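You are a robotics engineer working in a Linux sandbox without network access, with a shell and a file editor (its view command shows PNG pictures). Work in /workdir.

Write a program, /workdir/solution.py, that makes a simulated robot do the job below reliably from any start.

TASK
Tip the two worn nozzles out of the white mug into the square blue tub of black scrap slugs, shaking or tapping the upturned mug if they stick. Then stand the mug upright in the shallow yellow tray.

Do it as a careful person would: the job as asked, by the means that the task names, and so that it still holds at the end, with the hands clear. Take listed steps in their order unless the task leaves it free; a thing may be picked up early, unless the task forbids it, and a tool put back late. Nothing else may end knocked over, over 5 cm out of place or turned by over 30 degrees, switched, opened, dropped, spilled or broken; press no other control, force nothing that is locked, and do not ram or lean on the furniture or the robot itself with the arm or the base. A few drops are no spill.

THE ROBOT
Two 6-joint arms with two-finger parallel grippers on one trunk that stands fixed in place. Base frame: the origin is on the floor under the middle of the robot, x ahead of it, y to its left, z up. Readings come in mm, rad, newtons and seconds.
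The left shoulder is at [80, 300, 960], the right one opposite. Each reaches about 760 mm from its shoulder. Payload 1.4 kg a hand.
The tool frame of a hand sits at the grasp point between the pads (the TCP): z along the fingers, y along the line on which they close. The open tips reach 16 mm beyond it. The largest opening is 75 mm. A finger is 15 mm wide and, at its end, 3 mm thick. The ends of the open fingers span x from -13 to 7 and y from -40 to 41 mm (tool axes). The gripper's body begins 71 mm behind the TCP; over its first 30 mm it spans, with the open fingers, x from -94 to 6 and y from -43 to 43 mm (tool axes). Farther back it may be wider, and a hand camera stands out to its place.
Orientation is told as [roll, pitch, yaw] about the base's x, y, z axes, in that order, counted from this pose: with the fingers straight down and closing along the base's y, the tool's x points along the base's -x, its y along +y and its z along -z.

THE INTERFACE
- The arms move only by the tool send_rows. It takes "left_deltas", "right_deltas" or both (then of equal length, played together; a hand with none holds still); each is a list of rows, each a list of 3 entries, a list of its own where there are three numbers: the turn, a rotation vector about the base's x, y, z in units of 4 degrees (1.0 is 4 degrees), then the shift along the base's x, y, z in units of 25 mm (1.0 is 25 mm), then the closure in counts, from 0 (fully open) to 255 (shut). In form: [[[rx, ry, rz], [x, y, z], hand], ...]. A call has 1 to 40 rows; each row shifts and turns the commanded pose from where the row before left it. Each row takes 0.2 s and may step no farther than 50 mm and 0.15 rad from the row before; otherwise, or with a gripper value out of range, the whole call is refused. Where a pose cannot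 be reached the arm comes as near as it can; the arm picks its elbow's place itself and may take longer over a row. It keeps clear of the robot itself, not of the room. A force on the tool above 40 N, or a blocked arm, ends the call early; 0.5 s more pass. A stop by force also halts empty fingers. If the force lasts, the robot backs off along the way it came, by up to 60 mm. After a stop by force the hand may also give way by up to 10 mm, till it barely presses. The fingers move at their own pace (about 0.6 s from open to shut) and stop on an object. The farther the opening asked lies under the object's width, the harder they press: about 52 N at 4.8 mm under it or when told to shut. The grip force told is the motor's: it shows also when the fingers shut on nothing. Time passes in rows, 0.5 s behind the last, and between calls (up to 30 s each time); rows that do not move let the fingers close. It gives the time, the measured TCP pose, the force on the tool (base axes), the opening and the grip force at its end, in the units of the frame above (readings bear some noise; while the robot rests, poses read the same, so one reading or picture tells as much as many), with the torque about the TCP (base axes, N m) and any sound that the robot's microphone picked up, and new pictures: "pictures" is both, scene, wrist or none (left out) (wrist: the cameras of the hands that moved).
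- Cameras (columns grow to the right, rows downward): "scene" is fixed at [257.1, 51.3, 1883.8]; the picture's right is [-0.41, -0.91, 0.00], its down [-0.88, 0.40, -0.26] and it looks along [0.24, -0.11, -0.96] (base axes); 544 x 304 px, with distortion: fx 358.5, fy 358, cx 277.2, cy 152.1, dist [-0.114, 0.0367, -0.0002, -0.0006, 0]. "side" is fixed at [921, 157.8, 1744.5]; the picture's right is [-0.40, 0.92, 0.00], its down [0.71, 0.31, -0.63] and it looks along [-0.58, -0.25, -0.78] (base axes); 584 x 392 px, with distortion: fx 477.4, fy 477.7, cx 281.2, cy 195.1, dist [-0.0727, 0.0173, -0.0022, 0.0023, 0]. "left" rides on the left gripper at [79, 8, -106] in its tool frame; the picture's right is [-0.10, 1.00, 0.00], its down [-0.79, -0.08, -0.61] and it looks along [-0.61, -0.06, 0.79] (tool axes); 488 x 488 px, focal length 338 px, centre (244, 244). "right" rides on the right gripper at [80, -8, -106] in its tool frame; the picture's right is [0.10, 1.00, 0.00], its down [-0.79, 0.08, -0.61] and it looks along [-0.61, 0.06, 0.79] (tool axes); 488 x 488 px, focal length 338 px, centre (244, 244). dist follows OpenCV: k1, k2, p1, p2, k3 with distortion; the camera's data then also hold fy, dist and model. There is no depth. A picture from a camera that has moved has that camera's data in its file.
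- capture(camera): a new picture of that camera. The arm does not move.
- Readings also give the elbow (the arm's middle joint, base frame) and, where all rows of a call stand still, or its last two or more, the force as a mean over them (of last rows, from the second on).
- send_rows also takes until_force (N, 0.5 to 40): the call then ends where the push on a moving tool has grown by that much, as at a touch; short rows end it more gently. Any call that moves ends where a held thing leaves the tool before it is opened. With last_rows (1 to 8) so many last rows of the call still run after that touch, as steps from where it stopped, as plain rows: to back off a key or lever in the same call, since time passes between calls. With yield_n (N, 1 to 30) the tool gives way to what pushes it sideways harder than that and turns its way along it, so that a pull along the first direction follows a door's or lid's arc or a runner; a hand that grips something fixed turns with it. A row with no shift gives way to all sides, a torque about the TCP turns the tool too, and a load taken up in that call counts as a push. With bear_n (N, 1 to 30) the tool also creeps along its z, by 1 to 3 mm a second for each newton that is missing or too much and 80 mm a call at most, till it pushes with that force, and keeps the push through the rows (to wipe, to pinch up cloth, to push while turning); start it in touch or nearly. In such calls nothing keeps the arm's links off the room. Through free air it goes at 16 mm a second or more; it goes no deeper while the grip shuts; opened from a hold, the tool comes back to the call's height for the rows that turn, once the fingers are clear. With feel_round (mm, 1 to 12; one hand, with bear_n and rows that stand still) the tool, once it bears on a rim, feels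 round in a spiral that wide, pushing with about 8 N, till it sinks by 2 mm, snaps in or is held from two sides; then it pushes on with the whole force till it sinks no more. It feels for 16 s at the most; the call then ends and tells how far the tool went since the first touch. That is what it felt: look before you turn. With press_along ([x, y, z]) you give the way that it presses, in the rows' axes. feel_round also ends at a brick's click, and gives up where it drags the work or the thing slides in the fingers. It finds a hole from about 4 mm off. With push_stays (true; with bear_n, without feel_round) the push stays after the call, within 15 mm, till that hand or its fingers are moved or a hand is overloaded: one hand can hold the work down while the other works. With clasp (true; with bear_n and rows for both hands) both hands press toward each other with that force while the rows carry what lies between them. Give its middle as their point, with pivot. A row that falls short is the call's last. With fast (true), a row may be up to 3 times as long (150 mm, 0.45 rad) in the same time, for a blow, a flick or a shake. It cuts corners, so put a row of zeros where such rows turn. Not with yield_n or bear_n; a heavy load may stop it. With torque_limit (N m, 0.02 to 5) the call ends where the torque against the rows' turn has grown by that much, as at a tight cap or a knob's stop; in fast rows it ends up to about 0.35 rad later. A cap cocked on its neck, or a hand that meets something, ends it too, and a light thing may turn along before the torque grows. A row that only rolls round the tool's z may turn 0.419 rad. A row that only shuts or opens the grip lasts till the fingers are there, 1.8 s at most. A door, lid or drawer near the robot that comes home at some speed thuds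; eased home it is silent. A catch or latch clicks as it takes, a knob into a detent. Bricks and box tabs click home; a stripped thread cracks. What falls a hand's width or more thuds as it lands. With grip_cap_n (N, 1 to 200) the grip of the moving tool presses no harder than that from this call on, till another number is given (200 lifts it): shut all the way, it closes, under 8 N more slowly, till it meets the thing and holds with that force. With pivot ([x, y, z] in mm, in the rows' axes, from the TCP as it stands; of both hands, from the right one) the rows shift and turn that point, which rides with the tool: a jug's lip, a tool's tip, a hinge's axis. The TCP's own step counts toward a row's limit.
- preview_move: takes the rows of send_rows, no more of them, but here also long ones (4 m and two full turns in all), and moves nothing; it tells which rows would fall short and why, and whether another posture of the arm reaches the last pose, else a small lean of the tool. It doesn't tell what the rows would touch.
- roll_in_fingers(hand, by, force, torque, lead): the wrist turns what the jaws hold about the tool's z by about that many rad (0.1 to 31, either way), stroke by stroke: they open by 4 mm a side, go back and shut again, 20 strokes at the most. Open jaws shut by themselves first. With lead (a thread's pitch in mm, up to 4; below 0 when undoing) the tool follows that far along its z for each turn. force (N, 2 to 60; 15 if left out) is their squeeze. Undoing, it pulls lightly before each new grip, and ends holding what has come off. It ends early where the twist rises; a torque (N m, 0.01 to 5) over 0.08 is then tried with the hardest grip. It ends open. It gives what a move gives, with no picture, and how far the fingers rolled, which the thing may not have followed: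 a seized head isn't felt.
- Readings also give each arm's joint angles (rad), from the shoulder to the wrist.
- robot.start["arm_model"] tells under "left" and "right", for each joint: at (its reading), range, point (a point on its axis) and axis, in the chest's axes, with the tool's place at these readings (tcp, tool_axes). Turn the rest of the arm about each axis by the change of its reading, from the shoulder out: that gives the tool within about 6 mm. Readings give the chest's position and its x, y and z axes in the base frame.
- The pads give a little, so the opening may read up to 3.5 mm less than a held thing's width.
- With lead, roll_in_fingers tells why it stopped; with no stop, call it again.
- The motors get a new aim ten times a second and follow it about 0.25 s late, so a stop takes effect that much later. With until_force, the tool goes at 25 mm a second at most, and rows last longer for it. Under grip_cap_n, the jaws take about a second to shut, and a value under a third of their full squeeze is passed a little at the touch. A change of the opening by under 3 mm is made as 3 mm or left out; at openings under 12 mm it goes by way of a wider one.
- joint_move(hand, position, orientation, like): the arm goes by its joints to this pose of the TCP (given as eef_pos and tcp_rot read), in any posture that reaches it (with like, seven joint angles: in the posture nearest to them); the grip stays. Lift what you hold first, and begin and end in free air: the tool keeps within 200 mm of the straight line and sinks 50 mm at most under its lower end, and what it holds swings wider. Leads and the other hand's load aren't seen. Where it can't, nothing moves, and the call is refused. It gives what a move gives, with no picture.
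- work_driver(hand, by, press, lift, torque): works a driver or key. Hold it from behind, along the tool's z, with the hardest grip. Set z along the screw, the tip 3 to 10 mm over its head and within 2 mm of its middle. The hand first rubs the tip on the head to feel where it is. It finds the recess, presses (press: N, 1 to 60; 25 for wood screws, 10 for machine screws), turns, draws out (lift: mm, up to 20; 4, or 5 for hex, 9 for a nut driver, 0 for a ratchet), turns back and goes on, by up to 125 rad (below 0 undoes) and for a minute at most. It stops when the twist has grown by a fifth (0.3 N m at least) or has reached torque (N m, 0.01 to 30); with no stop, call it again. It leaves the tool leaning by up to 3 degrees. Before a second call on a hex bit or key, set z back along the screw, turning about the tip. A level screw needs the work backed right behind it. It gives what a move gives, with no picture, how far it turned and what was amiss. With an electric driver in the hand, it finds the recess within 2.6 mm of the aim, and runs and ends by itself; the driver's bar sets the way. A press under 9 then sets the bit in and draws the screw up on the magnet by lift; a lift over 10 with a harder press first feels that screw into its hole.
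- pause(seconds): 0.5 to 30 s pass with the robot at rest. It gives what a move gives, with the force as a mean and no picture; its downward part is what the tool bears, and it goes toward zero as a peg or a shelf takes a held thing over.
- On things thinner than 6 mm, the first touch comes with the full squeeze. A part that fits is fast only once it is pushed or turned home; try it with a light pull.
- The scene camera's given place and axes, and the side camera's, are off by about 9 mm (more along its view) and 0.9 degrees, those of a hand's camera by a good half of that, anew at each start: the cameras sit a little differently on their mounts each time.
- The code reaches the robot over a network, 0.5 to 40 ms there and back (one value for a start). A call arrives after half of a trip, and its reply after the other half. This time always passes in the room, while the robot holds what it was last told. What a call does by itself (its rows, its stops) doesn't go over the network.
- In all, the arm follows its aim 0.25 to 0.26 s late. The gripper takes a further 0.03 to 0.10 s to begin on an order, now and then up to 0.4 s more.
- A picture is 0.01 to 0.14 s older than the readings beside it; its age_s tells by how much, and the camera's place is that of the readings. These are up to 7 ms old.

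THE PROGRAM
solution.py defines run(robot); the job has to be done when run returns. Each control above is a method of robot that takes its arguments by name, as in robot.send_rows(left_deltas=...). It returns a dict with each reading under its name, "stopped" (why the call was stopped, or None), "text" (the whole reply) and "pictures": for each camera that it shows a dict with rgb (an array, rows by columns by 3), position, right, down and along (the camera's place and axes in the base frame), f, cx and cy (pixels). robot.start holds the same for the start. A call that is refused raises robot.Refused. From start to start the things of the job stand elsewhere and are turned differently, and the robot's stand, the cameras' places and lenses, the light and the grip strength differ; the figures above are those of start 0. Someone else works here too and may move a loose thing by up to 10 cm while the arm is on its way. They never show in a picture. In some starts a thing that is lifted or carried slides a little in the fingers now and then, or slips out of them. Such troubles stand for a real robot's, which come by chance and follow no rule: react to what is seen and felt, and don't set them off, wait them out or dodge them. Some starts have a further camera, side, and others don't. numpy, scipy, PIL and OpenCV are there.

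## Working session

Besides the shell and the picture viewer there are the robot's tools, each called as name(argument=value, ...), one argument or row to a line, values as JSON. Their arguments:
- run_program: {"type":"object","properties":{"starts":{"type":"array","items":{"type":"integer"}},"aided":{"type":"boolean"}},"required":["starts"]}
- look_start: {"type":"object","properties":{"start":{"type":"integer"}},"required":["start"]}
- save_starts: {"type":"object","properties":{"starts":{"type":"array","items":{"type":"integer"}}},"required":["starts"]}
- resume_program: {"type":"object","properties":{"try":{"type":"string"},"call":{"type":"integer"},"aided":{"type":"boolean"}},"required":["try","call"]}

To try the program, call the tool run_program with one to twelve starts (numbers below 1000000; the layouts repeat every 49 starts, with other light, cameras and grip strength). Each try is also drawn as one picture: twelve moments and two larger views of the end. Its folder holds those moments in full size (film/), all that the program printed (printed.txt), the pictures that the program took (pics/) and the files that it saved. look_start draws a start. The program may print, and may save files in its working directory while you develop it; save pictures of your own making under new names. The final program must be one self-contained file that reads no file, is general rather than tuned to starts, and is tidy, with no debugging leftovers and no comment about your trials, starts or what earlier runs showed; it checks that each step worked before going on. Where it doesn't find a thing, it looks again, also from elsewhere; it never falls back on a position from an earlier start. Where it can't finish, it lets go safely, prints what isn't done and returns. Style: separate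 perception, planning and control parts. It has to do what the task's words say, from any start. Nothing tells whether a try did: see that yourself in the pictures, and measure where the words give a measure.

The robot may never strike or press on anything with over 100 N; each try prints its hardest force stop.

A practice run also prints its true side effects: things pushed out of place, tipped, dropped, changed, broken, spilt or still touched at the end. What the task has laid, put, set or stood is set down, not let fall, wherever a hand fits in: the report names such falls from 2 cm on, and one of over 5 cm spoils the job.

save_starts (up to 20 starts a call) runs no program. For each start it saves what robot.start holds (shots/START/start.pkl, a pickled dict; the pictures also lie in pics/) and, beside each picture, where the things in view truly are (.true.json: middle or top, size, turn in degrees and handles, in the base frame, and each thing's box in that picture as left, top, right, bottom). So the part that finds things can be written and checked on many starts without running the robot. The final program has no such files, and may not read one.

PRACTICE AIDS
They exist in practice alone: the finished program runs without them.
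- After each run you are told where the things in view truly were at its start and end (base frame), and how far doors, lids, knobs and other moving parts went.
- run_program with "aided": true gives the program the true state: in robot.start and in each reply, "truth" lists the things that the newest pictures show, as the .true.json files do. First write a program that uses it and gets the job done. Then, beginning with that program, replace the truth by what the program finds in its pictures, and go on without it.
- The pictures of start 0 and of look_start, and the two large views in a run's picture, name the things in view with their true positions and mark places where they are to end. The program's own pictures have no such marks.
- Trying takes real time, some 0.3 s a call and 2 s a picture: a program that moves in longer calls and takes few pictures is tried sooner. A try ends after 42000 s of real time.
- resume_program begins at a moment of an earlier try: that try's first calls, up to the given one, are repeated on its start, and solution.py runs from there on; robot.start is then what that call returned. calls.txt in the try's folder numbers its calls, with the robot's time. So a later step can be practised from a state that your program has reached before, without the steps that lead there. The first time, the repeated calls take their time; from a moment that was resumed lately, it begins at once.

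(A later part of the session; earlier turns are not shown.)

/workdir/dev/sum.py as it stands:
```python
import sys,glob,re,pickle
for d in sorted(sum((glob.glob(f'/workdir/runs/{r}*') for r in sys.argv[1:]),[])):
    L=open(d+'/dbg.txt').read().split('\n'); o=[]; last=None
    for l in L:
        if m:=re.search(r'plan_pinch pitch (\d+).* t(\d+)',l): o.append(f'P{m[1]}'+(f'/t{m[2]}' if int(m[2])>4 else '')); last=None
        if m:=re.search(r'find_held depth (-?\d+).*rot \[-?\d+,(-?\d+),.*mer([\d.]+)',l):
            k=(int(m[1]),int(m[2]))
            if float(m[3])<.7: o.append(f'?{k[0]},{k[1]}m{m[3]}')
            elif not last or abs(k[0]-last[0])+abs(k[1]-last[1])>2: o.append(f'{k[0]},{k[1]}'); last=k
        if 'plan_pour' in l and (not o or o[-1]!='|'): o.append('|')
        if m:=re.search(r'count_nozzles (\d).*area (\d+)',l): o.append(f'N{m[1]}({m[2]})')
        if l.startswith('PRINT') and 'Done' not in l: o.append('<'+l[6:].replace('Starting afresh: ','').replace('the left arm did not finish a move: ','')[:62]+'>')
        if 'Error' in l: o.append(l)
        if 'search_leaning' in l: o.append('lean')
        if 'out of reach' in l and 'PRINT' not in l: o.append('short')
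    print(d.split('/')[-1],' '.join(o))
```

run_program(
  starts=[2,5,7,8,9,11,12,13,14,16,33,38],
  aided=true,
)

```text
start 2: the program ran to its end; ended at 110 s after 68 calls; force stops 0; side effects: none; picture: runs/022_start2/film.png
truly, at the start (base frame, mm): mug middle [513.0, 160.0, 907.0], turned 180.0 degrees; slug tub middle [570.0, -185.0, 895.0], turned -134.0 degrees; flush nozzle middle [546.0, 160.0, 877.0], turned -90.0 degrees; flush nozzle middle [516.0, 160.0, 877.0], turned -90.0 degrees; count tray top [556.0, 18.0, 864.0], turned 96.0 degrees; round slug middle [530.0, -203.0, 871.0], turned 161.0 degrees; oval slug middle [563.0, -217.0, 871.0], turned 133.0 degrees; cross slug middle [530.0, -166.0, 871.0], turned 139.0 degrees; square slug middle [564.0, -181.0, 871.0], turned 29.0 degrees; star slug middle [600.0, -212.0, 871.0], turned 43.0 degrees; spline slug middle [557.0, -144.0, 885.0], turned -73.0 degrees; round slug middle [600.0, -178.0, 871.0], turned -29.0 degrees; hexagon slug middle [591.0, -145.0, 871.0], turned 41.0 degrees; wire cutter three length handwheel middle [377.0, 40.0, 787.0], turned to 0.0 degrees (shut 0.0, open 360.0); counting tray middle [556.0, 18.0, 875.0], turned 96.0 degrees; shop rag middle [700.0, -410.0, 687.0], its own corners [[613.0, -331.0, 686.0], [612.0, -491.0, 686.0], [789.0, -499.0, 686.0], [788.0, -322.0, 686.0]], 99% lying open
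truly, at the end (base frame, mm): mug middle [532.0, 26.0, 911.0], turned 176.0 degrees; slug tub middle [570.0, -185.0, 895.0], turned -134.0 degrees; flush nozzle middle [525.0, -142.0, 881.0], turned 82.0 degrees; flush nozzle middle [556.0, -257.0, 873.0], turned -166.0 degrees; count tray top [556.0, 18.0, 864.0], turned 96.0 degrees; round slug middle [530.0, -203.0, 871.0], turned 161.0 degrees; oval slug middle [563.0, -217.0, 871.0], turned 133.0 degrees; cross slug middle [530.0, -166.0, 871.0], turned 139.0 degrees; square slug middle [564.0, -181.0, 871.0], turned 29.0 degrees; star slug middle [600.0, -212.0, 871.0], turned 43.0 degrees; spline slug middle [557.0, -144.0, 885.0], turned -73.0 degrees; round slug middle [600.0, -178.0, 871.0], turned -29.0 degrees
truly, parts that move: wire cutter three length handwheel turns from 0 (shut) to 360 (open) degrees: 0 at the start, 0 to 0 on the way, 0 at the end; wire cutter three toggle clamp turns from 0 (shut) to 72 (open) degrees: -0 at the start, -0 to -0 on the way, -0 at the end; wire cutter three clamp arm turns from 0 (shut) to 72 (open) degrees: 1 at the start, 1 to 1 on the way, 1 at the end; wire cutter three clamp pad slides from 0 (shut) to 2 (open) mm: -0 at the start, -0 to -0 on the way, -0 at the end
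Done: both nozzles are in the tub and the mug stands in the tray.

start 5: the program ran to its end; ended at 111 s after 68 calls; force stops 0; side effects: none; picture: runs/022_start5/film.png
truly, at the start (base frame, mm): mug middle [552.0, 220.0, 907.0], turned 180.0 degrees; slug tub middle [528.0, -109.0, 895.0], turned 86.0 degrees; flush nozzle middle [585.0, 220.0, 877.0], turned -90.0 degrees; flush nozzle middle [555.0, 220.0, 877.0], turned -90.0 degrees; count tray top [570.0, 85.0, 864.0], turned -90.0 degrees; round slug middle [510.0, -133.0, 871.0], turned -169.0 degrees; hexagon slug middle [538.0, -154.0, 871.0], turned -100.0 degrees; star slug middle [488.0, -108.0, 871.0], turned -97.0 degrees; spline slug middle [564.0, -132.0, 885.0], turned 147.0 degrees; square slug middle [535.0, -108.0, 871.0], turned -111.0 degrees; oval slug middle [513.0, -79.0, 871.0], turned -7.0 degrees; cross slug middle [571.0, -98.0, 871.0], turned -1.0 degrees; round slug middle [547.0, -70.0, 871.0], turned 21.0 degrees; counting tray middle [570.0, 85.0, 875.0], turned -90.0 degrees; wire cutter three length handwheel middle [377.0, 40.0, 787.0], turned to 0.0 degrees (shut 0.0, open 360.0); shop rag middle [700.0, -410.0, 687.0], its own corners [[613.0, -331.0, 686.0], [612.0, -491.0, 686.0], [789.0, -499.0, 686.0], [788.0, -322.0, 686.0]], 99% lying open
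truly, at the end (base frame, mm): mug middle [548.0, 93.0, 911.0], turned 158.0 degrees; slug tub middle [528.0, -109.0, 895.0], turned 86.0 degrees; flush nozzle middle [503.0, -52.0, 873.0], turned 145.0 degrees; flush nozzle middle [588.0, -59.0, 873.0], turned 84.0 degrees; count tray top [570.0, 85.0, 864.0], turned -90.0 degrees; round slug middle [510.0, -133.0, 871.0], turned -169.0 degrees; hexagon slug middle [538.0, -154.0, 871.0], turned -100.0 degrees; star slug middle [487.0, -108.0, 871.0], turned -96.0 degrees; spline slug middle [564.0, -132.0, 885.0], turned 147.0 degrees; clover slug middle [565.0, -132.0, 871.0], turned 153.0 degrees; square slug middle [535.0, -108.0, 871.0], turned -111.0 degrees
truly, parts that move: wire cutter three length handwheel turns from 0 (shut) to 360 (open) degrees: 0 at the start, 0 to 0 on the way, 0 at the end; wire cutter three toggle clamp turns from 0 (shut) to 72 (open) degrees: -0 at the start, -0 to -0 on the way, -0 at the end; wire cutter three clamp arm turns from 0 (shut) to 72 (open) degrees: 1 at the start, 1 to 1 on the way, 1 at the end; wire cutter three clamp pad slides from 0 (shut) to 2 (open) mm: -0 at the start, -0 to -0 on the way, -0 at the end
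Done: both nozzles are in the tub and the mug stands in the tray.

start 7: the program ran to its end; ended at 105 s after 67 calls; force stops 0; side effects: none; picture: runs/022_start7/film.png
truly, at the start (base frame, mm): mug middle [499.0, 160.0, 907.0], turned 180.0 degrees; slug tub middle [492.0, -135.0, 895.0], turned 175.0 degrees; flush nozzle middle [532.0, 160.0, 877.0], turned -90.0 degrees; flush nozzle middle [502.0, 160.0, 877.0], turned -90.0 degrees; count tray top [517.0, 25.0, 864.0], turned -90.0 degrees; star slug middle [490.0, -175.0, 871.0], turned -8.0 degrees; oval slug middle [462.0, -150.0, 871.0], turned 82.0 degrees; round slug middle [516.0, -154.0, 871.0], turned -80.0 degrees; round slug middle [453.0, -116.0, 871.0], turned 110.0 degrees; square slug middle [491.0, -128.0, 871.0], turned -22.0 degrees; hexagon slug middle [537.0, -126.0, 871.0], turned -10.0 degrees; cross slug middle [481.0, -92.0, 871.0], turned 88.0 degrees; spline slug middle [515.0, -100.0, 885.0], turned -124.0 degrees; clover slug middle [515.0, -98.0, 871.0], turned -118.0 degrees; wire cutter three length handwheel middle [377.0, 40.0, 787.0], turned to 0.0 degrees (shut 0.0, open 360.0); counting tray middle [517.0, 25.0, 875.0], turned -90.0 degrees
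truly, at the end (base frame, mm): mug middle [496.0, 45.0, 911.0], turned 155.0 degrees; slug tub middle [492.0, -135.0, 895.0], turned 175.0 degrees; flush nozzle middle [443.0, -185.0, 874.0], turned -106.0 degrees; flush nozzle middle [440.0, -73.0, 874.0], turned 75.0 degrees; count tray top [517.0, 25.0, 864.0], turned -90.0 degrees; star slug middle [490.0, -175.0, 871.0], turned -8.0 degrees; oval slug middle [462.0, -150.0, 871.0], turned 82.0 degrees; round slug middle [516.0, -154.0, 871.0], turned -80.0 degrees; round slug middle [453.0, -116.0, 871.0], turned 110.0 degrees; square slug middle [491.0, -128.0, 871.0], turned -22.0 degrees; cross slug middle [481.0, -92.0, 871.0], turned 88.0 degrees; hexagon slug middle [537.0, -126.0, 871.0], turned -10.0 degrees; spline slug middle [515.0, -100.0, 885.0], turned -124.0 degrees; clover slug middle [515.0, -98.0, 871.0], turned -118.0 degrees
truly, parts that move: wire cutter three length handwheel turns from 0 (shut) to 360 (open) degrees: 0 at the start, 0 to 0 on the way, 0 at the end; wire cutter three toggle clamp turns from 0 (shut) to 72 (open) degrees: -0 at the start, -0 to -0 on the way, -0 at the end; wire cutter three clamp arm turns from 0 (shut) to 72 (open) degrees: 1 at the start, 1 to 1 on the way, 1 at the end
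Done: both nozzles are in the tub and the mug stands in the tray.

start 8: the program ran to its end; ended at 106 s after 69 calls; force stops 0; side effects: none; picture: runs/022_start8/film.png
truly, at the start (base frame, mm): mug middle [552.0, 254.0, 907.0], turned 180.0 degrees; slug tub middle [495.0, -110.0, 895.0], turned 176.0 degrees; flush nozzle middle [555.0, 254.0, 877.0], turned -90.0 degrees; count tray top [500.0, 91.0, 864.0], turned 102.0 degrees; star slug middle [494.0, -150.0, 871.0], turned -7.0 degrees; oval slug middle [465.0, -125.0, 871.0], turned 83.0 degrees; round slug middle [519.0, -128.0, 871.0], turned -79.0 degrees; round slug middle [456.0, -91.0, 871.0], turned 111.0 degrees; square slug middle [494.0, -103.0, 871.0], turned -21.0 degrees; wire cutter three length handwheel middle [377.0, 90.0, 787.0], turned to 0.0 degrees (shut 0.0, open 360.0); counting tray middle [500.0, 91.0, 875.0], turned 102.0 degrees; hexagon slug middle [540.0, -100.0, 871.0], turned -10.0 degrees; spline slug middle [518.0, -74.0, 885.0], turned -123.0 degrees; shop rag middle [700.0, -360.0, 687.0], its own corners [[613.0, -281.0, 686.0], [612.0, -441.0, 686.0], [789.0, -449.0, 686.0], [788.0, -272.0, 686.0]], 99% lying open
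truly, at the end (base frame, mm): mug middle [468.0, 99.0, 911.0], turned 152.0 degrees; slug tub middle [495.0, -110.0, 895.0], turned 176.0 degrees; flush nozzle middle [446.0, -66.0, 875.0], turned 55.0 degrees; count tray top [500.0, 91.0, 864.0], turned 102.0 degrees; star slug middle [494.0, -150.0, 871.0], turned -7.0 degrees; oval slug middle [465.0, -125.0, 871.0], turned 83.0 degrees; round slug middle [519.0, -128.0, 871.0], turned -79.0 degrees; round slug middle [456.0, -91.0, 871.0], turned 111.0 degrees; square slug middle [494.0, -103.0, 871.0], turned -21.0 degrees
truly, parts that move: wire cutter three length handwheel turns from 0 (shut) to 360 (open) degrees: 0 at the start, 0 to 0 on the way, 0 at the end; wire cutter three toggle clamp turns from 0 (shut) to 72 (open) degrees: -0 at the start, -0 to -0 on the way, -0 at the end; wire cutter three clamp arm turns from 0 (shut) to 72 (open) degrees: 1 at the start, 1 to 1 on the way, 1 at the end
Done: both nozzles are in the tub and the mug stands in the tray.

start 9: the program ran to its end; ended at 104 s after 66 calls; force stops 0; side effects: none; picture: runs/022_start9/film.png
truly, at the start (base frame, mm): mug middle [452.0, 207.0, 907.0], turned 180.0 degrees; slug tub middle [446.0, -99.0, 895.0], turned 4.0 degrees; flush nozzle middle [485.0, 207.0, 877.0], turned -90.0 degrees; flush nozzle middle [455.0, 207.0, 877.0], turned -90.0 degrees; count tray top [470.0, 72.0, 864.0], turned -90.0 degrees; spline slug middle [429.0, -138.0, 885.0], turned 65.0 degrees; cross slug middle [463.0, -140.0, 871.0], turned -83.0 degrees; hexagon slug middle [403.0, -115.0, 871.0], turned 179.0 degrees; square slug middle [448.0, -106.0, 871.0], turned 168.0 degrees; round slug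 middle [488.0, -112.0, 871.0], turned -61.0 degrees; round slug middle [420.0, -84.0, 871.0], turned 109.0 degrees; oval slug middle [473.0, -80.0, 871.0], turned -89.0 degrees; star slug middle [442.0, -59.0, 871.0], turned -179.0 degrees; wire cutter three length handwheel middle [277.0, 40.0, 787.0], turned to 0.0 degrees (shut 0.0, open 360.0); counting tray middle [470.0, 72.0, 875.0], turned -90.0 degrees; shop rag middle [600.0, -410.0, 687.0], its own corners [[513.0, -331.0, 686.0], [512.0, -491.0, 686.0], [689.0, -499.0, 686.0], [688.0, -322.0, 686.0]], 99% lying open
truly, at the end (base frame, mm): mug middle [454.0, 86.0, 911.0], turned 158.0 degrees; slug tub middle [446.0, -99.0, 895.0], turned 4.0 degrees; flush nozzle middle [390.0, -63.0, 873.0], turned 132.0 degrees; flush nozzle middle [470.0, -36.0, 873.0], turned 169.0 degrees; spline slug middle [429.0, -138.0, 885.0], turned 65.0 degrees; clover slug middle [429.0, -139.0, 871.0], turned 72.0 degrees; hexagon slug middle [403.0, -115.0, 871.0], turned 179.0 degrees; cross slug middle [463.0, -140.0, 871.0], turned -83.0 degrees; square slug middle [448.0, -106.0, 871.0], turned 168.0 degrees; round slug middle [420.0, -84.0, 871.0], turned 109.0 degrees; round slug middle [488.0, -112.0, 871.0], turned -61.0 degrees; oval slug middle [473.0, -80.0, 871.0], turned -89.0 degrees
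truly, parts that move: wire cutter three length handwheel turns from 0 (shut) to 360 (open) degrees: 0 at the start, 0 to 0 on the way, 0 at the end; wire cutter three toggle clamp turns from 0 (shut) to 72 (open) degrees: -0 at the start, -0 to -0 on the way, -0 at the end; wire cutter three clamp arm turns from 0 (shut) to 72 (open) degrees: 1 at the start, 1 to 1 on the way, 1 at the end; wire cutter three clamp pad slides from 0 (shut) to 2 (open) mm: -0 at the start, -0 to -0 on the way, -0 at the end
Done: both nozzles are in the tub and the mug stands in the tray.

start 11: the program ran to its end; ended at 104 s after 66 calls; force stops 0; side effects: none; picture: runs/022_start11/film.png
truly, at the start (base frame, mm): mug middle [502.0, 211.0, 907.0], turned 180.0 degrees; slug tub middle [560.0, -83.0, 895.0], turned -88.0 degrees; flush nozzle middle [535.0, 211.0, 877.0], turned -90.0 degrees; flush nozzle middle [505.0, 211.0, 877.0], turned -90.0 degrees; count tray top [500.0, 77.0, 864.0], turned 89.0 degrees; round slug middle [546.0, -124.0, 871.0], turned -153.0 degrees; cross slug middle [518.0, -99.0, 871.0], turned -174.0 degrees; oval slug middle [579.0, -111.0, 871.0], turned 179.0 degrees; square slug middle [553.0, -85.0, 871.0], turned 76.0 degrees; spline slug middle [522.0, -64.0, 885.0], turned -27.0 degrees; wire cutter three length handwheel middle [327.0, 40.0, 787.0], turned to 0.0 degrees (shut 0.0, open 360.0); counting tray middle [500.0, 77.0, 875.0], turned 89.0 degrees; star slug middle [600.0, -80.0, 871.0], turned 89.0 degrees; round slug middle [576.0, -57.0, 871.0], turned 17.0 degrees; shop rag middle [650.0, -410.0, 687.0], its own corners [[563.0, -331.0, 686.0], [562.0, -491.0, 686.0], [739.0, -499.0, 686.0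], [738.0, -322.0, 686.0]], 99% lying open
truly, at the end (base frame, mm): mug middle [478.0, 92.0, 911.0], turned 158.0 degrees; slug tub middle [560.0, -83.0, 895.0], turned -88.0 degrees; flush nozzle middle [517.0, -141.0, 873.0], turned 46.0 degrees
truly, parts that move: wire cutter three length handwheel turns from 0 (shut) to 360 (open) degrees: 0 at the start, 0 to 0 on the way, 0 at the end; wire cutter three toggle clamp turns from 0 (shut) to 72 (open) degrees: -0 at the start, -0 to -0 on the way, -0 at the end; wire cutter three clamp arm turns from 0 (shut) to 72 (open) degrees: 1 at the start, 1 to 1 on the way, 1 at the end; wire cutter three clamp pad slides from 0 (shut) to 2 (open) mm: -0 at the start, -0 to -0 on the way, -0 at the end
Done: both nozzles are in the tub and the mug stands in the tray.

start 12: the program ran to its end; ended at 108 s after 75 calls; force stops 0; side effects: none; picture: runs/022_start12/film.png
truly, at the start (base frame, mm): mug middle [502.0, 269.0, 907.0], turned 180.0 degrees; slug tub middle [467.0, -128.0, 895.0], turned -118.0 degrees; flush nozzle middle [535.0, 269.0, 877.0], turned -90.0 degrees; flush nozzle middle [505.0, 269.0, 877.0], turned -90.0 degrees; count tray top [520.0, 134.0, 864.0], turned -90.0 degrees; round slug middle [434.0, -156.0, 871.0], turned 177.0 degrees; oval slug middle [469.0, -161.0, 871.0], turned 149.0 degrees; cross slug middle [423.0, -121.0, 871.0], turned 155.0 degrees; square slug middle [460.0, -126.0, 871.0], turned 45.0 degrees; star slug middle [503.0, -146.0, 871.0], turned 59.0 degrees; round slug middle [494.0, -114.0, 871.0], turned -13.0 degrees; spline slug middle [444.0, -92.0, 885.0], turned -57.0 degrees; hexagon slug middle [476.0, -83.0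, 871.0], turned 56.0 degrees; counting tray middle [520.0, 134.0, 875.0], turned -90.0 degrees; wire cutter three length handwheel middle [327.0, 40.0, 787.0], turned to -0.0 degrees (shut 0.0, open 360.0); shop rag middle [650.0, -410.0, 687.0], its own corners [[563.0, -331.0, 686.0], [562.0, -491.0, 686.0], [739.0, -499.0, 686.0], [738.0, -322.0, 686.0]], 99% lying open
truly, at the end (base frame, mm): mug middle [496.0, 144.0, 911.0], turned 161.0 degrees; slug tub middle [467.0, -128.0, 895.0], turned -118.0 degrees; flush nozzle middle [459.0, -64.0, 879.0], turned 72.0 degrees; flush nozzle middle [441.0, -44.0, 873.0], turned 15.0 degrees; count tray top [520.0, 134.0, 864.0], turned -90.0 degrees; round slug middle [434.0, -156.0, 871.0], turned 177.0 degrees; oval slug middle [469.0, -161.0, 871.0], turned 149.0 degrees; cross slug middle [423.0, -121.0, 871.0], turned 155.0 degrees; square slug middle [460.0, -126.0, 871.0], turned 45.0 degrees; star slug middle [503.0, -146.0, 871.0], turned 59.0 degrees; spline slug middle [444.0, -92.0, 885.0], turned -57.0 degrees; round slug middle [494.0, -114.0, 871.0], turned -13.0 degrees; counting tray middle [520.0, 134.0, 875.0], turned -90.0 degrees; hexagon slug middle [476.0, -83.0, 871.0], turned 56.0 degrees
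truly, parts that move: wire cutter three length handwheel turns from 0 (shut) to 360 (open) degrees: -0 at the start, -0 to -0 on the way, 0 at the end; wire cutter three toggle clamp turns from 0 (shut) to 72 (open) degrees: -0 at the start, -0 to -0 on the way, -0 at the end; wire cutter three clamp arm turns from 0 (shut) to 72 (open) degrees: 1 at the start, 1 to 1 on the way, 1 at the end; wire cutter three clamp pad slides from 0 (shut) to 2 (open) mm: -0 at the start, -0 to -0 on the way, -0 at the end
Done: both nozzles are in the tub and the mug stands in the tray.

start 13: the program ran to its end; ended at 110 s after 74 calls; force stops 0; side effects: none; picture: runs/022_start13/film.png
truly, at the start (base frame, mm): mug middle [502.0, 277.0, 907.0], turned 180.0 degrees; slug tub middle [489.0, -44.0, 895.0], turned -3.0 degrees; flush nozzle middle [535.0, 277.0, 877.0], turned -90.0 degrees; flush nozzle middle [505.0, 277.0, 877.0], turned -90.0 degrees; count tray top [543.0, 144.0, 864.0], turned -96.0 degrees; spline slug middle [467.0, -80.0, 885.0], turned 58.0 degrees; cross slug middle [501.0, -87.0, 871.0], turned -90.0 degrees; hexagon slug middle [445.0, -55.0, 871.0], turned 172.0 degrees; square slug middle [490.0, -51.0, 871.0], turned 160.0 degrees; round slug middle [529.0, -62.0, 871.0], turned -68.0 degrees; round slug middle [465.0, -26.0, 871.0], turned 102.0 degrees; wire cutter three length handwheel middle [327.0, 40.0, 787.0], turned to 0.0 degrees (shut 0.0, open 360.0); counting tray middle [543.0, 144.0, 875.0], turned -96.0 degrees; oval slug middle [518.0, -28.0, 871.0], turned -96.0 degrees; star slug middle [490.0, -4.0, 871.0], turned 174.0 degrees; shop rag middle [650.0, -410.0, 687.0], its own corners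 [[563.0, -331.0, 686.0], [562.0, -491.0, 686.0], [739.0, -499.0, 686.0], [738.0, -322.0, 686.0]], 99% lying open
truly, at the end (base frame, mm): mug middle [539.0, 161.0, 911.0], turned 156.0 degrees; slug tub middle [489.0, -44.0, 895.0], turned -3.0 degrees; flush nozzle middle [439.0, -4.0, 874.0], turned -79.0 degrees; flush nozzle middle [469.0, 17.0, 873.0], turned -161.0 degrees; count tray top [543.0, 144.0, 864.0], turned -96.0 degrees; spline slug middle [466.0, -80.0, 885.0], turned 58.0 degrees; clover slug middle [467.0, -82.0, 871.0], turned 64.0 degrees; counting tray middle [543.0, 144.0, 875.0], turned -96.0 degrees; cross slug middle [501.0, -87.0, 871.0], turned -90.0 degrees
truly, parts that move: wire cutter three length handwheel turns from 0 (shut) to 360 (open) degrees: 0 at the start, 0 to 0 on the way, 0 at the end; wire cutter three toggle clamp turns from 0 (shut) to 72 (open) degrees: -0 at the start, -0 to -0 on the way, -0 at the end; wire cutter three clamp arm turns from 0 (shut) to 72 (open) degrees: 1 at the start, 1 to 1 on the way, 1 at the end; wire cutter three clamp pad slides from 0 (shut) to 2 (open) mm: -0 at the start, -0 to -0 on the way, -0 at the end
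Done: both nozzles are in the tub and the mug stands in the tray.

start 14: the program ran to its end; ended at 119 s after 72 calls; force stops 0; side effects: none; picture: runs/022_start14/film.png
truly, at the start (base frame, mm): mug middle [552.0, 250.0, 907.0], turned 180.0 degrees; slug tub middle [507.0, -114.0, 895.0], turned -48.0 degrees; flush nozzle middle [585.0, 250.0, 877.0], turned -90.0 degrees; flush nozzle middle [555.0, 250.0, 877.0], turned -90.0 degrees; count tray top [551.0, 94.0, 864.0], turned 110.0 degrees; cross slug middle [485.0, -153.0, 871.0], turned -135.0 degrees; spline slug middle [466.0, -124.0, 885.0], turned 12.0 degrees; round slug middle [522.0, -155.0, 871.0], turned -113.0 degrees; square slug middle [503.0, -120.0, 871.0], turned 115.0 degrees; hexagon slug middle [468.0, -90.0, 871.0], turned 126.0 degrees; oval slug middle [539.0, -124.0, 871.0], turned -142.0 degrees; round slug middle [503.0, -84.0, 871.0], turned 57.0 degrees; star slug middle [536.0, -86.0, 871.0], turned 129.0 degrees; counting tray middle [551.0, 94.0, 875.0], turned 110.0 degrees; wire cutter three length handwheel middle [377.0, 40.0, 787.0], turned to 0.0 degrees (shut 0.0, open 360.0); shop rag middle [700.0, -410.0, 687.0], its own corners [[613.0, -331.0, 686.0], [612.0, -491.0, 686.0], [789.0, -499.0, 686.0], [788.0, -322.0, 686.0]], 99% lying open
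truly, at the end (base frame, mm): mug middle [527.0, 102.0, 911.0], turned 168.0 degrees; slug tub middle [507.0, -114.0, 895.0], turned -48.0 degrees; flush nozzle middle [504.0, -33.0, 873.0], turned -119.0 degrees; flush nozzle middle [432.0, -122.0, 873.0], turned 144.0 degrees; count tray top [551.0, 94.0, 864.0], turned 110.0 degrees; cross slug middle [485.0, -153.0, 871.0], turned -135.0 degrees; spline slug middle [465.0, -124.0, 885.0], turned 11.0 degrees; round slug middle [522.0, -155.0, 871.0], turned -113.0 degrees; square slug middle [503.0, -120.0, 871.0], turned 115.0 degrees; hexagon slug middle [468.0, -90.0, 871.0], turned 126.0 degrees; oval slug middle [539.0, -124.0, 871.0], turned -142.0 degrees; round slug middle [503.0, -84.0, 871.0], turned 57.0 degrees
truly, parts that move: wire cutter three length handwheel turns from 0 (shut) to 360 (open) degrees: 0 at the start, 0 to 0 on the way, 0 at the end; wire cutter three toggle clamp turns from 0 (shut) to 72 (open) degrees: -0 at the start, -0 to -0 on the way, -0 at the end; wire cutter three clamp arm turns from 0 (shut) to 72 (open) degrees: 1 at the start, 1 to 1 on the way, 1 at the end; wire cutter three clamp pad slides from 0 (shut) to 2 (open) mm: -0 at the start, -0 to -0 on the way, -0 at the end
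Done: both nozzles are in the tub and the mug stands in the tray.

start 16: the program ran to its end; ended at 100 s after 62 calls; force stops 0; side effects: none; picture: runs/022_start16/film.png
truly, at the start (base frame, mm): mug middle [409.0, 160.0, 907.0], turned -180.0 degrees; slug tub middle [481.0, -171.0, 895.0], turned -28.0 degrees; flush nozzle middle [442.0, 160.0, 877.0], turned -90.0 degrees; flush nozzle middle [412.0, 160.0, 877.0], turned -90.0 degrees; count tray top [427.0, 25.0, 864.0], turned -90.0 degrees; clover slug middle [445.0, -196.0, 871.0], turned 39.0 degrees; spline slug middle [445.0, -194.0, 885.0], turned 32.0 degrees; cross slug middle [474.0, -215.0, 871.0], turned -115.0 degrees; hexagon slug middle [436.0, -162.0, 871.0], turned 146.0 degrees; square slug middle [479.0, -178.0, 871.0], turned 135.0 degrees; round slug middle [467.0, -144.0, 871.0], turned 77.0 degrees; round slug middle [509.0, -204.0, 871.0], turned -93.0 degrees; oval slug middle [514.0, -169.0, 871.0], turned -122.0 degrees; star slug middle [499.0, -135.0, 871.0], turned 149.0 degrees; counting tray middle [427.0, 25.0, 875.0], turned -90.0 degrees; wire cutter three length handwheel middle [327.0, 40.0, 787.0], turned to 0.0 degrees (shut 0.0, open 360.0)
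truly, at the end (base frame, mm): mug middle [412.0, 38.0, 911.0], turned 159.0 degrees; slug tub middle [481.0, -171.0, 895.0], turned -28.0 degrees; flush nozzle middle [408.0, -186.0, 873.0], turned -142.0 degrees; flush nozzle middle [477.0, -109.0, 874.0], turned -149.0 degrees; count tray top [427.0, 25.0, 864.0], turned -90.0 degrees; spline slug middle [445.0, -194.0, 885.0], turned 32.0 degrees; cross slug middle [474.0, -215.0, 871.0], turned -115.0 degrees; clover slug middle [445.0, -196.0, 871.0], turned 39.0 degrees; hexagon slug middle [437.0, -162.0, 871.0], turned 146.0 degrees; round slug middle [509.0, -204.0, 871.0], turned -93.0 degrees; square slug middle [479.0, -178.0, 871.0], turned 135.0 degrees; round slug middle [467.0, -144.0, 871.0], turned 77.0 degrees; oval slug middle [514.0, -169.0, 871.0], turned -122.0 degrees; star slug middle [499.0, -135.0, 871.0], turned 149.0 degrees
truly, parts that move: wire cutter three length handwheel turns from 0 (shut) to 360 (open) degrees: 0 at the start, 0 to 0 on the way, 0 at the end; wire cutter three toggle clamp turns from 0 (shut) to 72 (open) degrees: -0 at the start, -0 to -0 on the way, -0 at the end; wire cutter three clamp arm turns from 0 (shut) to 72 (open) degrees: 1 at the start, 1 to 1 on the way, 1 at the end; wire cutter three clamp pad slides from 0 (shut) to 2 (open) mm: -0 at the start, -0 to -0 on the way, -0 at the end
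Done: both nozzles are in the tub and the mug stands in the tray.

start 33: the program ran to its end; ended at 153 s after 94 calls; force stops 0; side effects: none; picture: runs/022_start33/film.png
truly, at the start (base frame, mm): mug middle [502.0, 35.0, 907.0], turned 180.0 degrees; slug tub middle [530.0, -255.0, 895.0], turned -90.0 degrees; flush nozzle middle [535.0, 35.0, 877.0], turned -90.0 degrees; flush nozzle middle [505.0, 35.0, 877.0], turned -90.0 degrees; count tray top [520.0, -100.0, 864.0], turned -90.0 degrees; cross slug middle [488.0, -269.0, 871.0], turned -177.0 degrees; spline slug middle [493.0, -235.0, 885.0], turned -29.0 degrees; round slug middle [514.0, -296.0, 871.0], turned -155.0 degrees; square slug middle [523.0, -257.0, 871.0], turned 73.0 degrees; hexagon slug middle [517.0, -211.0, 871.0], turned 85.0 degrees; oval slug middle [547.0, -283.0, 871.0], turned 177.0 degrees; round slug middle [547.0, -230.0, 871.0], turned 15.0 degrees; star slug middle [570.0, -253.0, 871.0], turned 87.0 degrees; counting tray middle [520.0, -100.0, 875.0], turned -90.0 degrees; wire cutter three length handwheel middle [327.0, -10.0, 787.0], turned to 0.0 degrees (shut 0.0, open 360.0); shop rag middle [650.0, -460.0, 687.0], its own corners [[563.0, -381.0, 686.0], [562.0, -541.0, 686.0], [739.0, -549.0, 686.0], [738.0, -372.0, 686.0]], 99% lying open
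truly, at the end (base frame, mm): mug middle [510.0, -95.0, 911.0], turned -165.0 degrees; slug tub middle [530.0, -255.0, 895.0], turned -90.0 degrees; flush nozzle middle [474.0, -207.0, 873.0], turned 135.0 degrees; flush nozzle middle [564.0, -314.0, 873.0], turned -101.0 degrees; count tray top [526.0, -99.0, 864.0], turned -90.0 degrees; cross slug middle [488.0, -269.0, 871.0], turned -177.0 degrees; round slug middle [514.0, -296.0, 871.0], turned -155.0 degrees; spline slug middle [492.0, -234.0, 885.0], turned -29.0 degrees; square slug middle [523.0, -257.0, 871.0], turned 73.0 degrees; oval slug middle [547.0, -283.0, 871.0], turned 177.0 degrees; hexagon slug middle [517.0, -211.0, 871.0], turned 85.0 degrees; round slug middle [547.0, -230.0, 871.0], turned 15.0 degrees; star slug middle [570.0, -253.0, 871.0], turned 87.0 degrees
truly, parts that move: wire cutter three length handwheel turns from 0 (shut) to 360 (open) degrees: 0 at the start, 0 to 0 on the way, 0 at the end; wire cutter three toggle clamp turns from 0 (shut) to 72 (open) degrees: -0 at the start, -0 to -0 on the way, -0 at the end; wire cutter three clamp arm turns from 0 (shut) to 72 (open) degrees: 1 at the start, 1 to 1 on the way, 1 at the end
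Starting afresh: the left arm did not finish a move: stopped in row 7 (left hand): the held thing left the tool; the commanded pose is now the measured one
Done: both nozzles are in the tub and the mug stands in the tray.

start 38: the program ran to its end; ended at 330 s after 192 calls; force stops 0; side effects: none; picture: runs/022_start38/film.png
truly, at the start (base frame, mm): mug middle [552.0, 125.0, 907.0], turned 180.0 degrees; slug tub middle [610.0, -182.0, 895.0], turned -13.0 degrees; flush nozzle middle [585.0, 125.0, 877.0], turned -90.0 degrees; flush nozzle middle [555.0, 125.0, 877.0], turned -90.0 degrees; count tray top [570.0, -10.0, 864.0], turned -90.0 degrees; hexagon slug middle [565.0, -185.0, 871.0], turned 161.0 degrees; clover slug middle [582.0, -215.0, 871.0], turned 54.0 degrees; spline slug middle [582.0, -214.0, 885.0], turned 48.0 degrees; cross slug middle [614.0, -226.0, 871.0], turned -100.0 degrees; round slug middle [589.0, -160.0, 871.0], turned 92.0 degrees; square slug middle [610.0, -190.0, 871.0], turned 150.0 degrees; round slug middle [646.0, -207.0, 871.0], turned -78.0 degrees; star slug middle [618.0, -143.0, 871.0], turned 164.0 degrees; wire cutter three length handwheel middle [377.0, 40.0, 787.0], turned to -0.0 degrees (shut 0.0, open 360.0); oval slug middle [642.0, -172.0, 871.0], turned -106.0 degrees; counting tray middle [570.0, -10.0, 875.0], turned -90.0 degrees
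truly, at the end (base frame, mm): mug middle [561.0, 14.0, 911.0], turned 150.0 degrees; slug tub middle [610.0, -166.0, 895.0], turned -13.0 degrees; flush nozzle middle [547.0, -190.0, 875.0], turned -44.0 degrees; flush nozzle middle [546.0, -209.0, 873.0], turned 138.0 degrees; count tray top [581.0, -3.0, 864.0], turned -89.0 degrees; spline slug middle [582.0, -199.0, 885.0], turned 48.0 degrees; clover slug middle [582.0, -201.0, 871.0], turned 55.0 degrees; hexagon slug middle [564.0, -170.0, 871.0], turned 162.0 degrees; cross slug middle [615.0, -212.0, 871.0], turned -98.0 degrees
truly, parts that move: wire cutter three length handwheel turns from 0 (shut) to 360 (open) degrees: -0 at the start, -0 to -0 on the way, 0 at the end; wire cutter three toggle clamp turns from 0 (shut) to 72 (open) degrees: -0 at the start, -0 to -0 on the way, -0 at the end; wire cutter three clamp arm turns from 0 (shut) to 72 (open) degrees: 1 at the start, 1 to 1 on the way, 1 at the end; wire cutter three clamp pad slides from 0 (shut) to 2 (open) mm: -0 at the start, -0 to -0 on the way, -0 at the end
Starting afresh: the arm cannot stand the mug in the tray
While letting go: the arm cannot stand the mug in the tray
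Starting afresh: a straight move leaves the arm's reach
Starting afresh: the left arm did not finish a move: stopped in row 8 (left hand): the held thing left the tool; the commanded pose is now the measured one
Starting afresh: the left arm did not finish a move: stopped in row 4 (left hand): the held thing left the tool; the commanded pose is now the measured one
Done: both nozzles are in the tub and the mug stands in the tray.
```

```bash
cd /workdir/dev && ls && wc -l p_*.py && python sum.py 022
```

```text
a.py
b.py
c.py
cam.py
common.py
d.py
e.py
e1.py
e2.py
e3.py
e4.py
e5.py
e6.py
ex.sh
f.py
g.py
g.sh
h.py
kin.py
l.sh
lib0.py
m.py
mk.sh
p_ctrl.bak
p_ctrl.py
p_head.py
p_job.bak
p_job.py
p_log.py
p_perc.bak
p_perc.py
p_plan.bak
p_plan.py
quiet.py
s.py
sum.py
t1.py
t10.py
t11.py
t12.py
t13.py
t14.py
t15.py
t16.py
t17.py
t18.py
t19.py
t2.py
t3.py
t4.py
t5.py
t6.py
t7.py
t8.py
t9.py
x1.py
x2.py
y1.py
y2.py
y3.py
y4.py
  145 p_ctrl.py
   74 p_head.py
  306 p_job.py
   59 p_log.py
  435 p_perc.py
  276 p_plan.py
 1295 total
022_start11 P60 34,-1 | N2(525)
022_start12 P60 31,0 | ?32,-1m0.67 | 28,-7 N2(479)
022_start13 P60 34,-1 | 32,-4 | 28,-12 N2(522)
022_start14 P60 32,-2 | N1(59) N2(102)
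022_start16 P60 27,-1 | N2(374)
022_start2 P55 29,0 | ?29,0m0.69 | ?29,0m0.68 25,-6 N2(626) 22,-10
022_start33 P45 ?20,-1m0.63 ?20,-2m0.65 ?20,-2m0.63 ?20,-2m0.64 <stopped in row 7 (left hand): the held thing left the tool; th> P40 ?9,1m0.54 ?3,10m0.56 ?7,5m0.53 | ?1,11m0.44 | ?3,-9m0.59 ?4,-9m0.62 N2(270) ?4,-9m0.63 ?4,-10m0.61
022_start38 P50 24,1 25,-1 ?25,-1m0.69 23,-5 22,-7 | 19,-13 | <the arm cannot stand the mug in the tray> <While letting go: the arm cannot stand the mug in the tray> lean lean P45/t30 ?29,-18m0.14 <a straight move leaves the arm's reach> ?17,4m0.53 ?17,3m0.49 ?17,4m0.50 ?17,4m0.60 P45 ?14,0m0.59 <stopped in row 8 (left hand): the held thing left the tool; th> P40 ?26,-21m0.46 <stopped in row 4 (left hand): the held thing left the tool; th> P40 ?13,-3m0.52 ?11,-8m0.67 ?11,-8m0.66 | ?12,-8m0.55 | ?13,1m0.49 11,-11 N1(449) N2(332)
022_start5 lean P60 31,-2 | N2(187) lean
022_start7 P60 34,-1 | 33,-4 N2(482)
022_start8 P60 26,-2 | N2(605)
022_start9 P60 32,-1 | N2(333)
```

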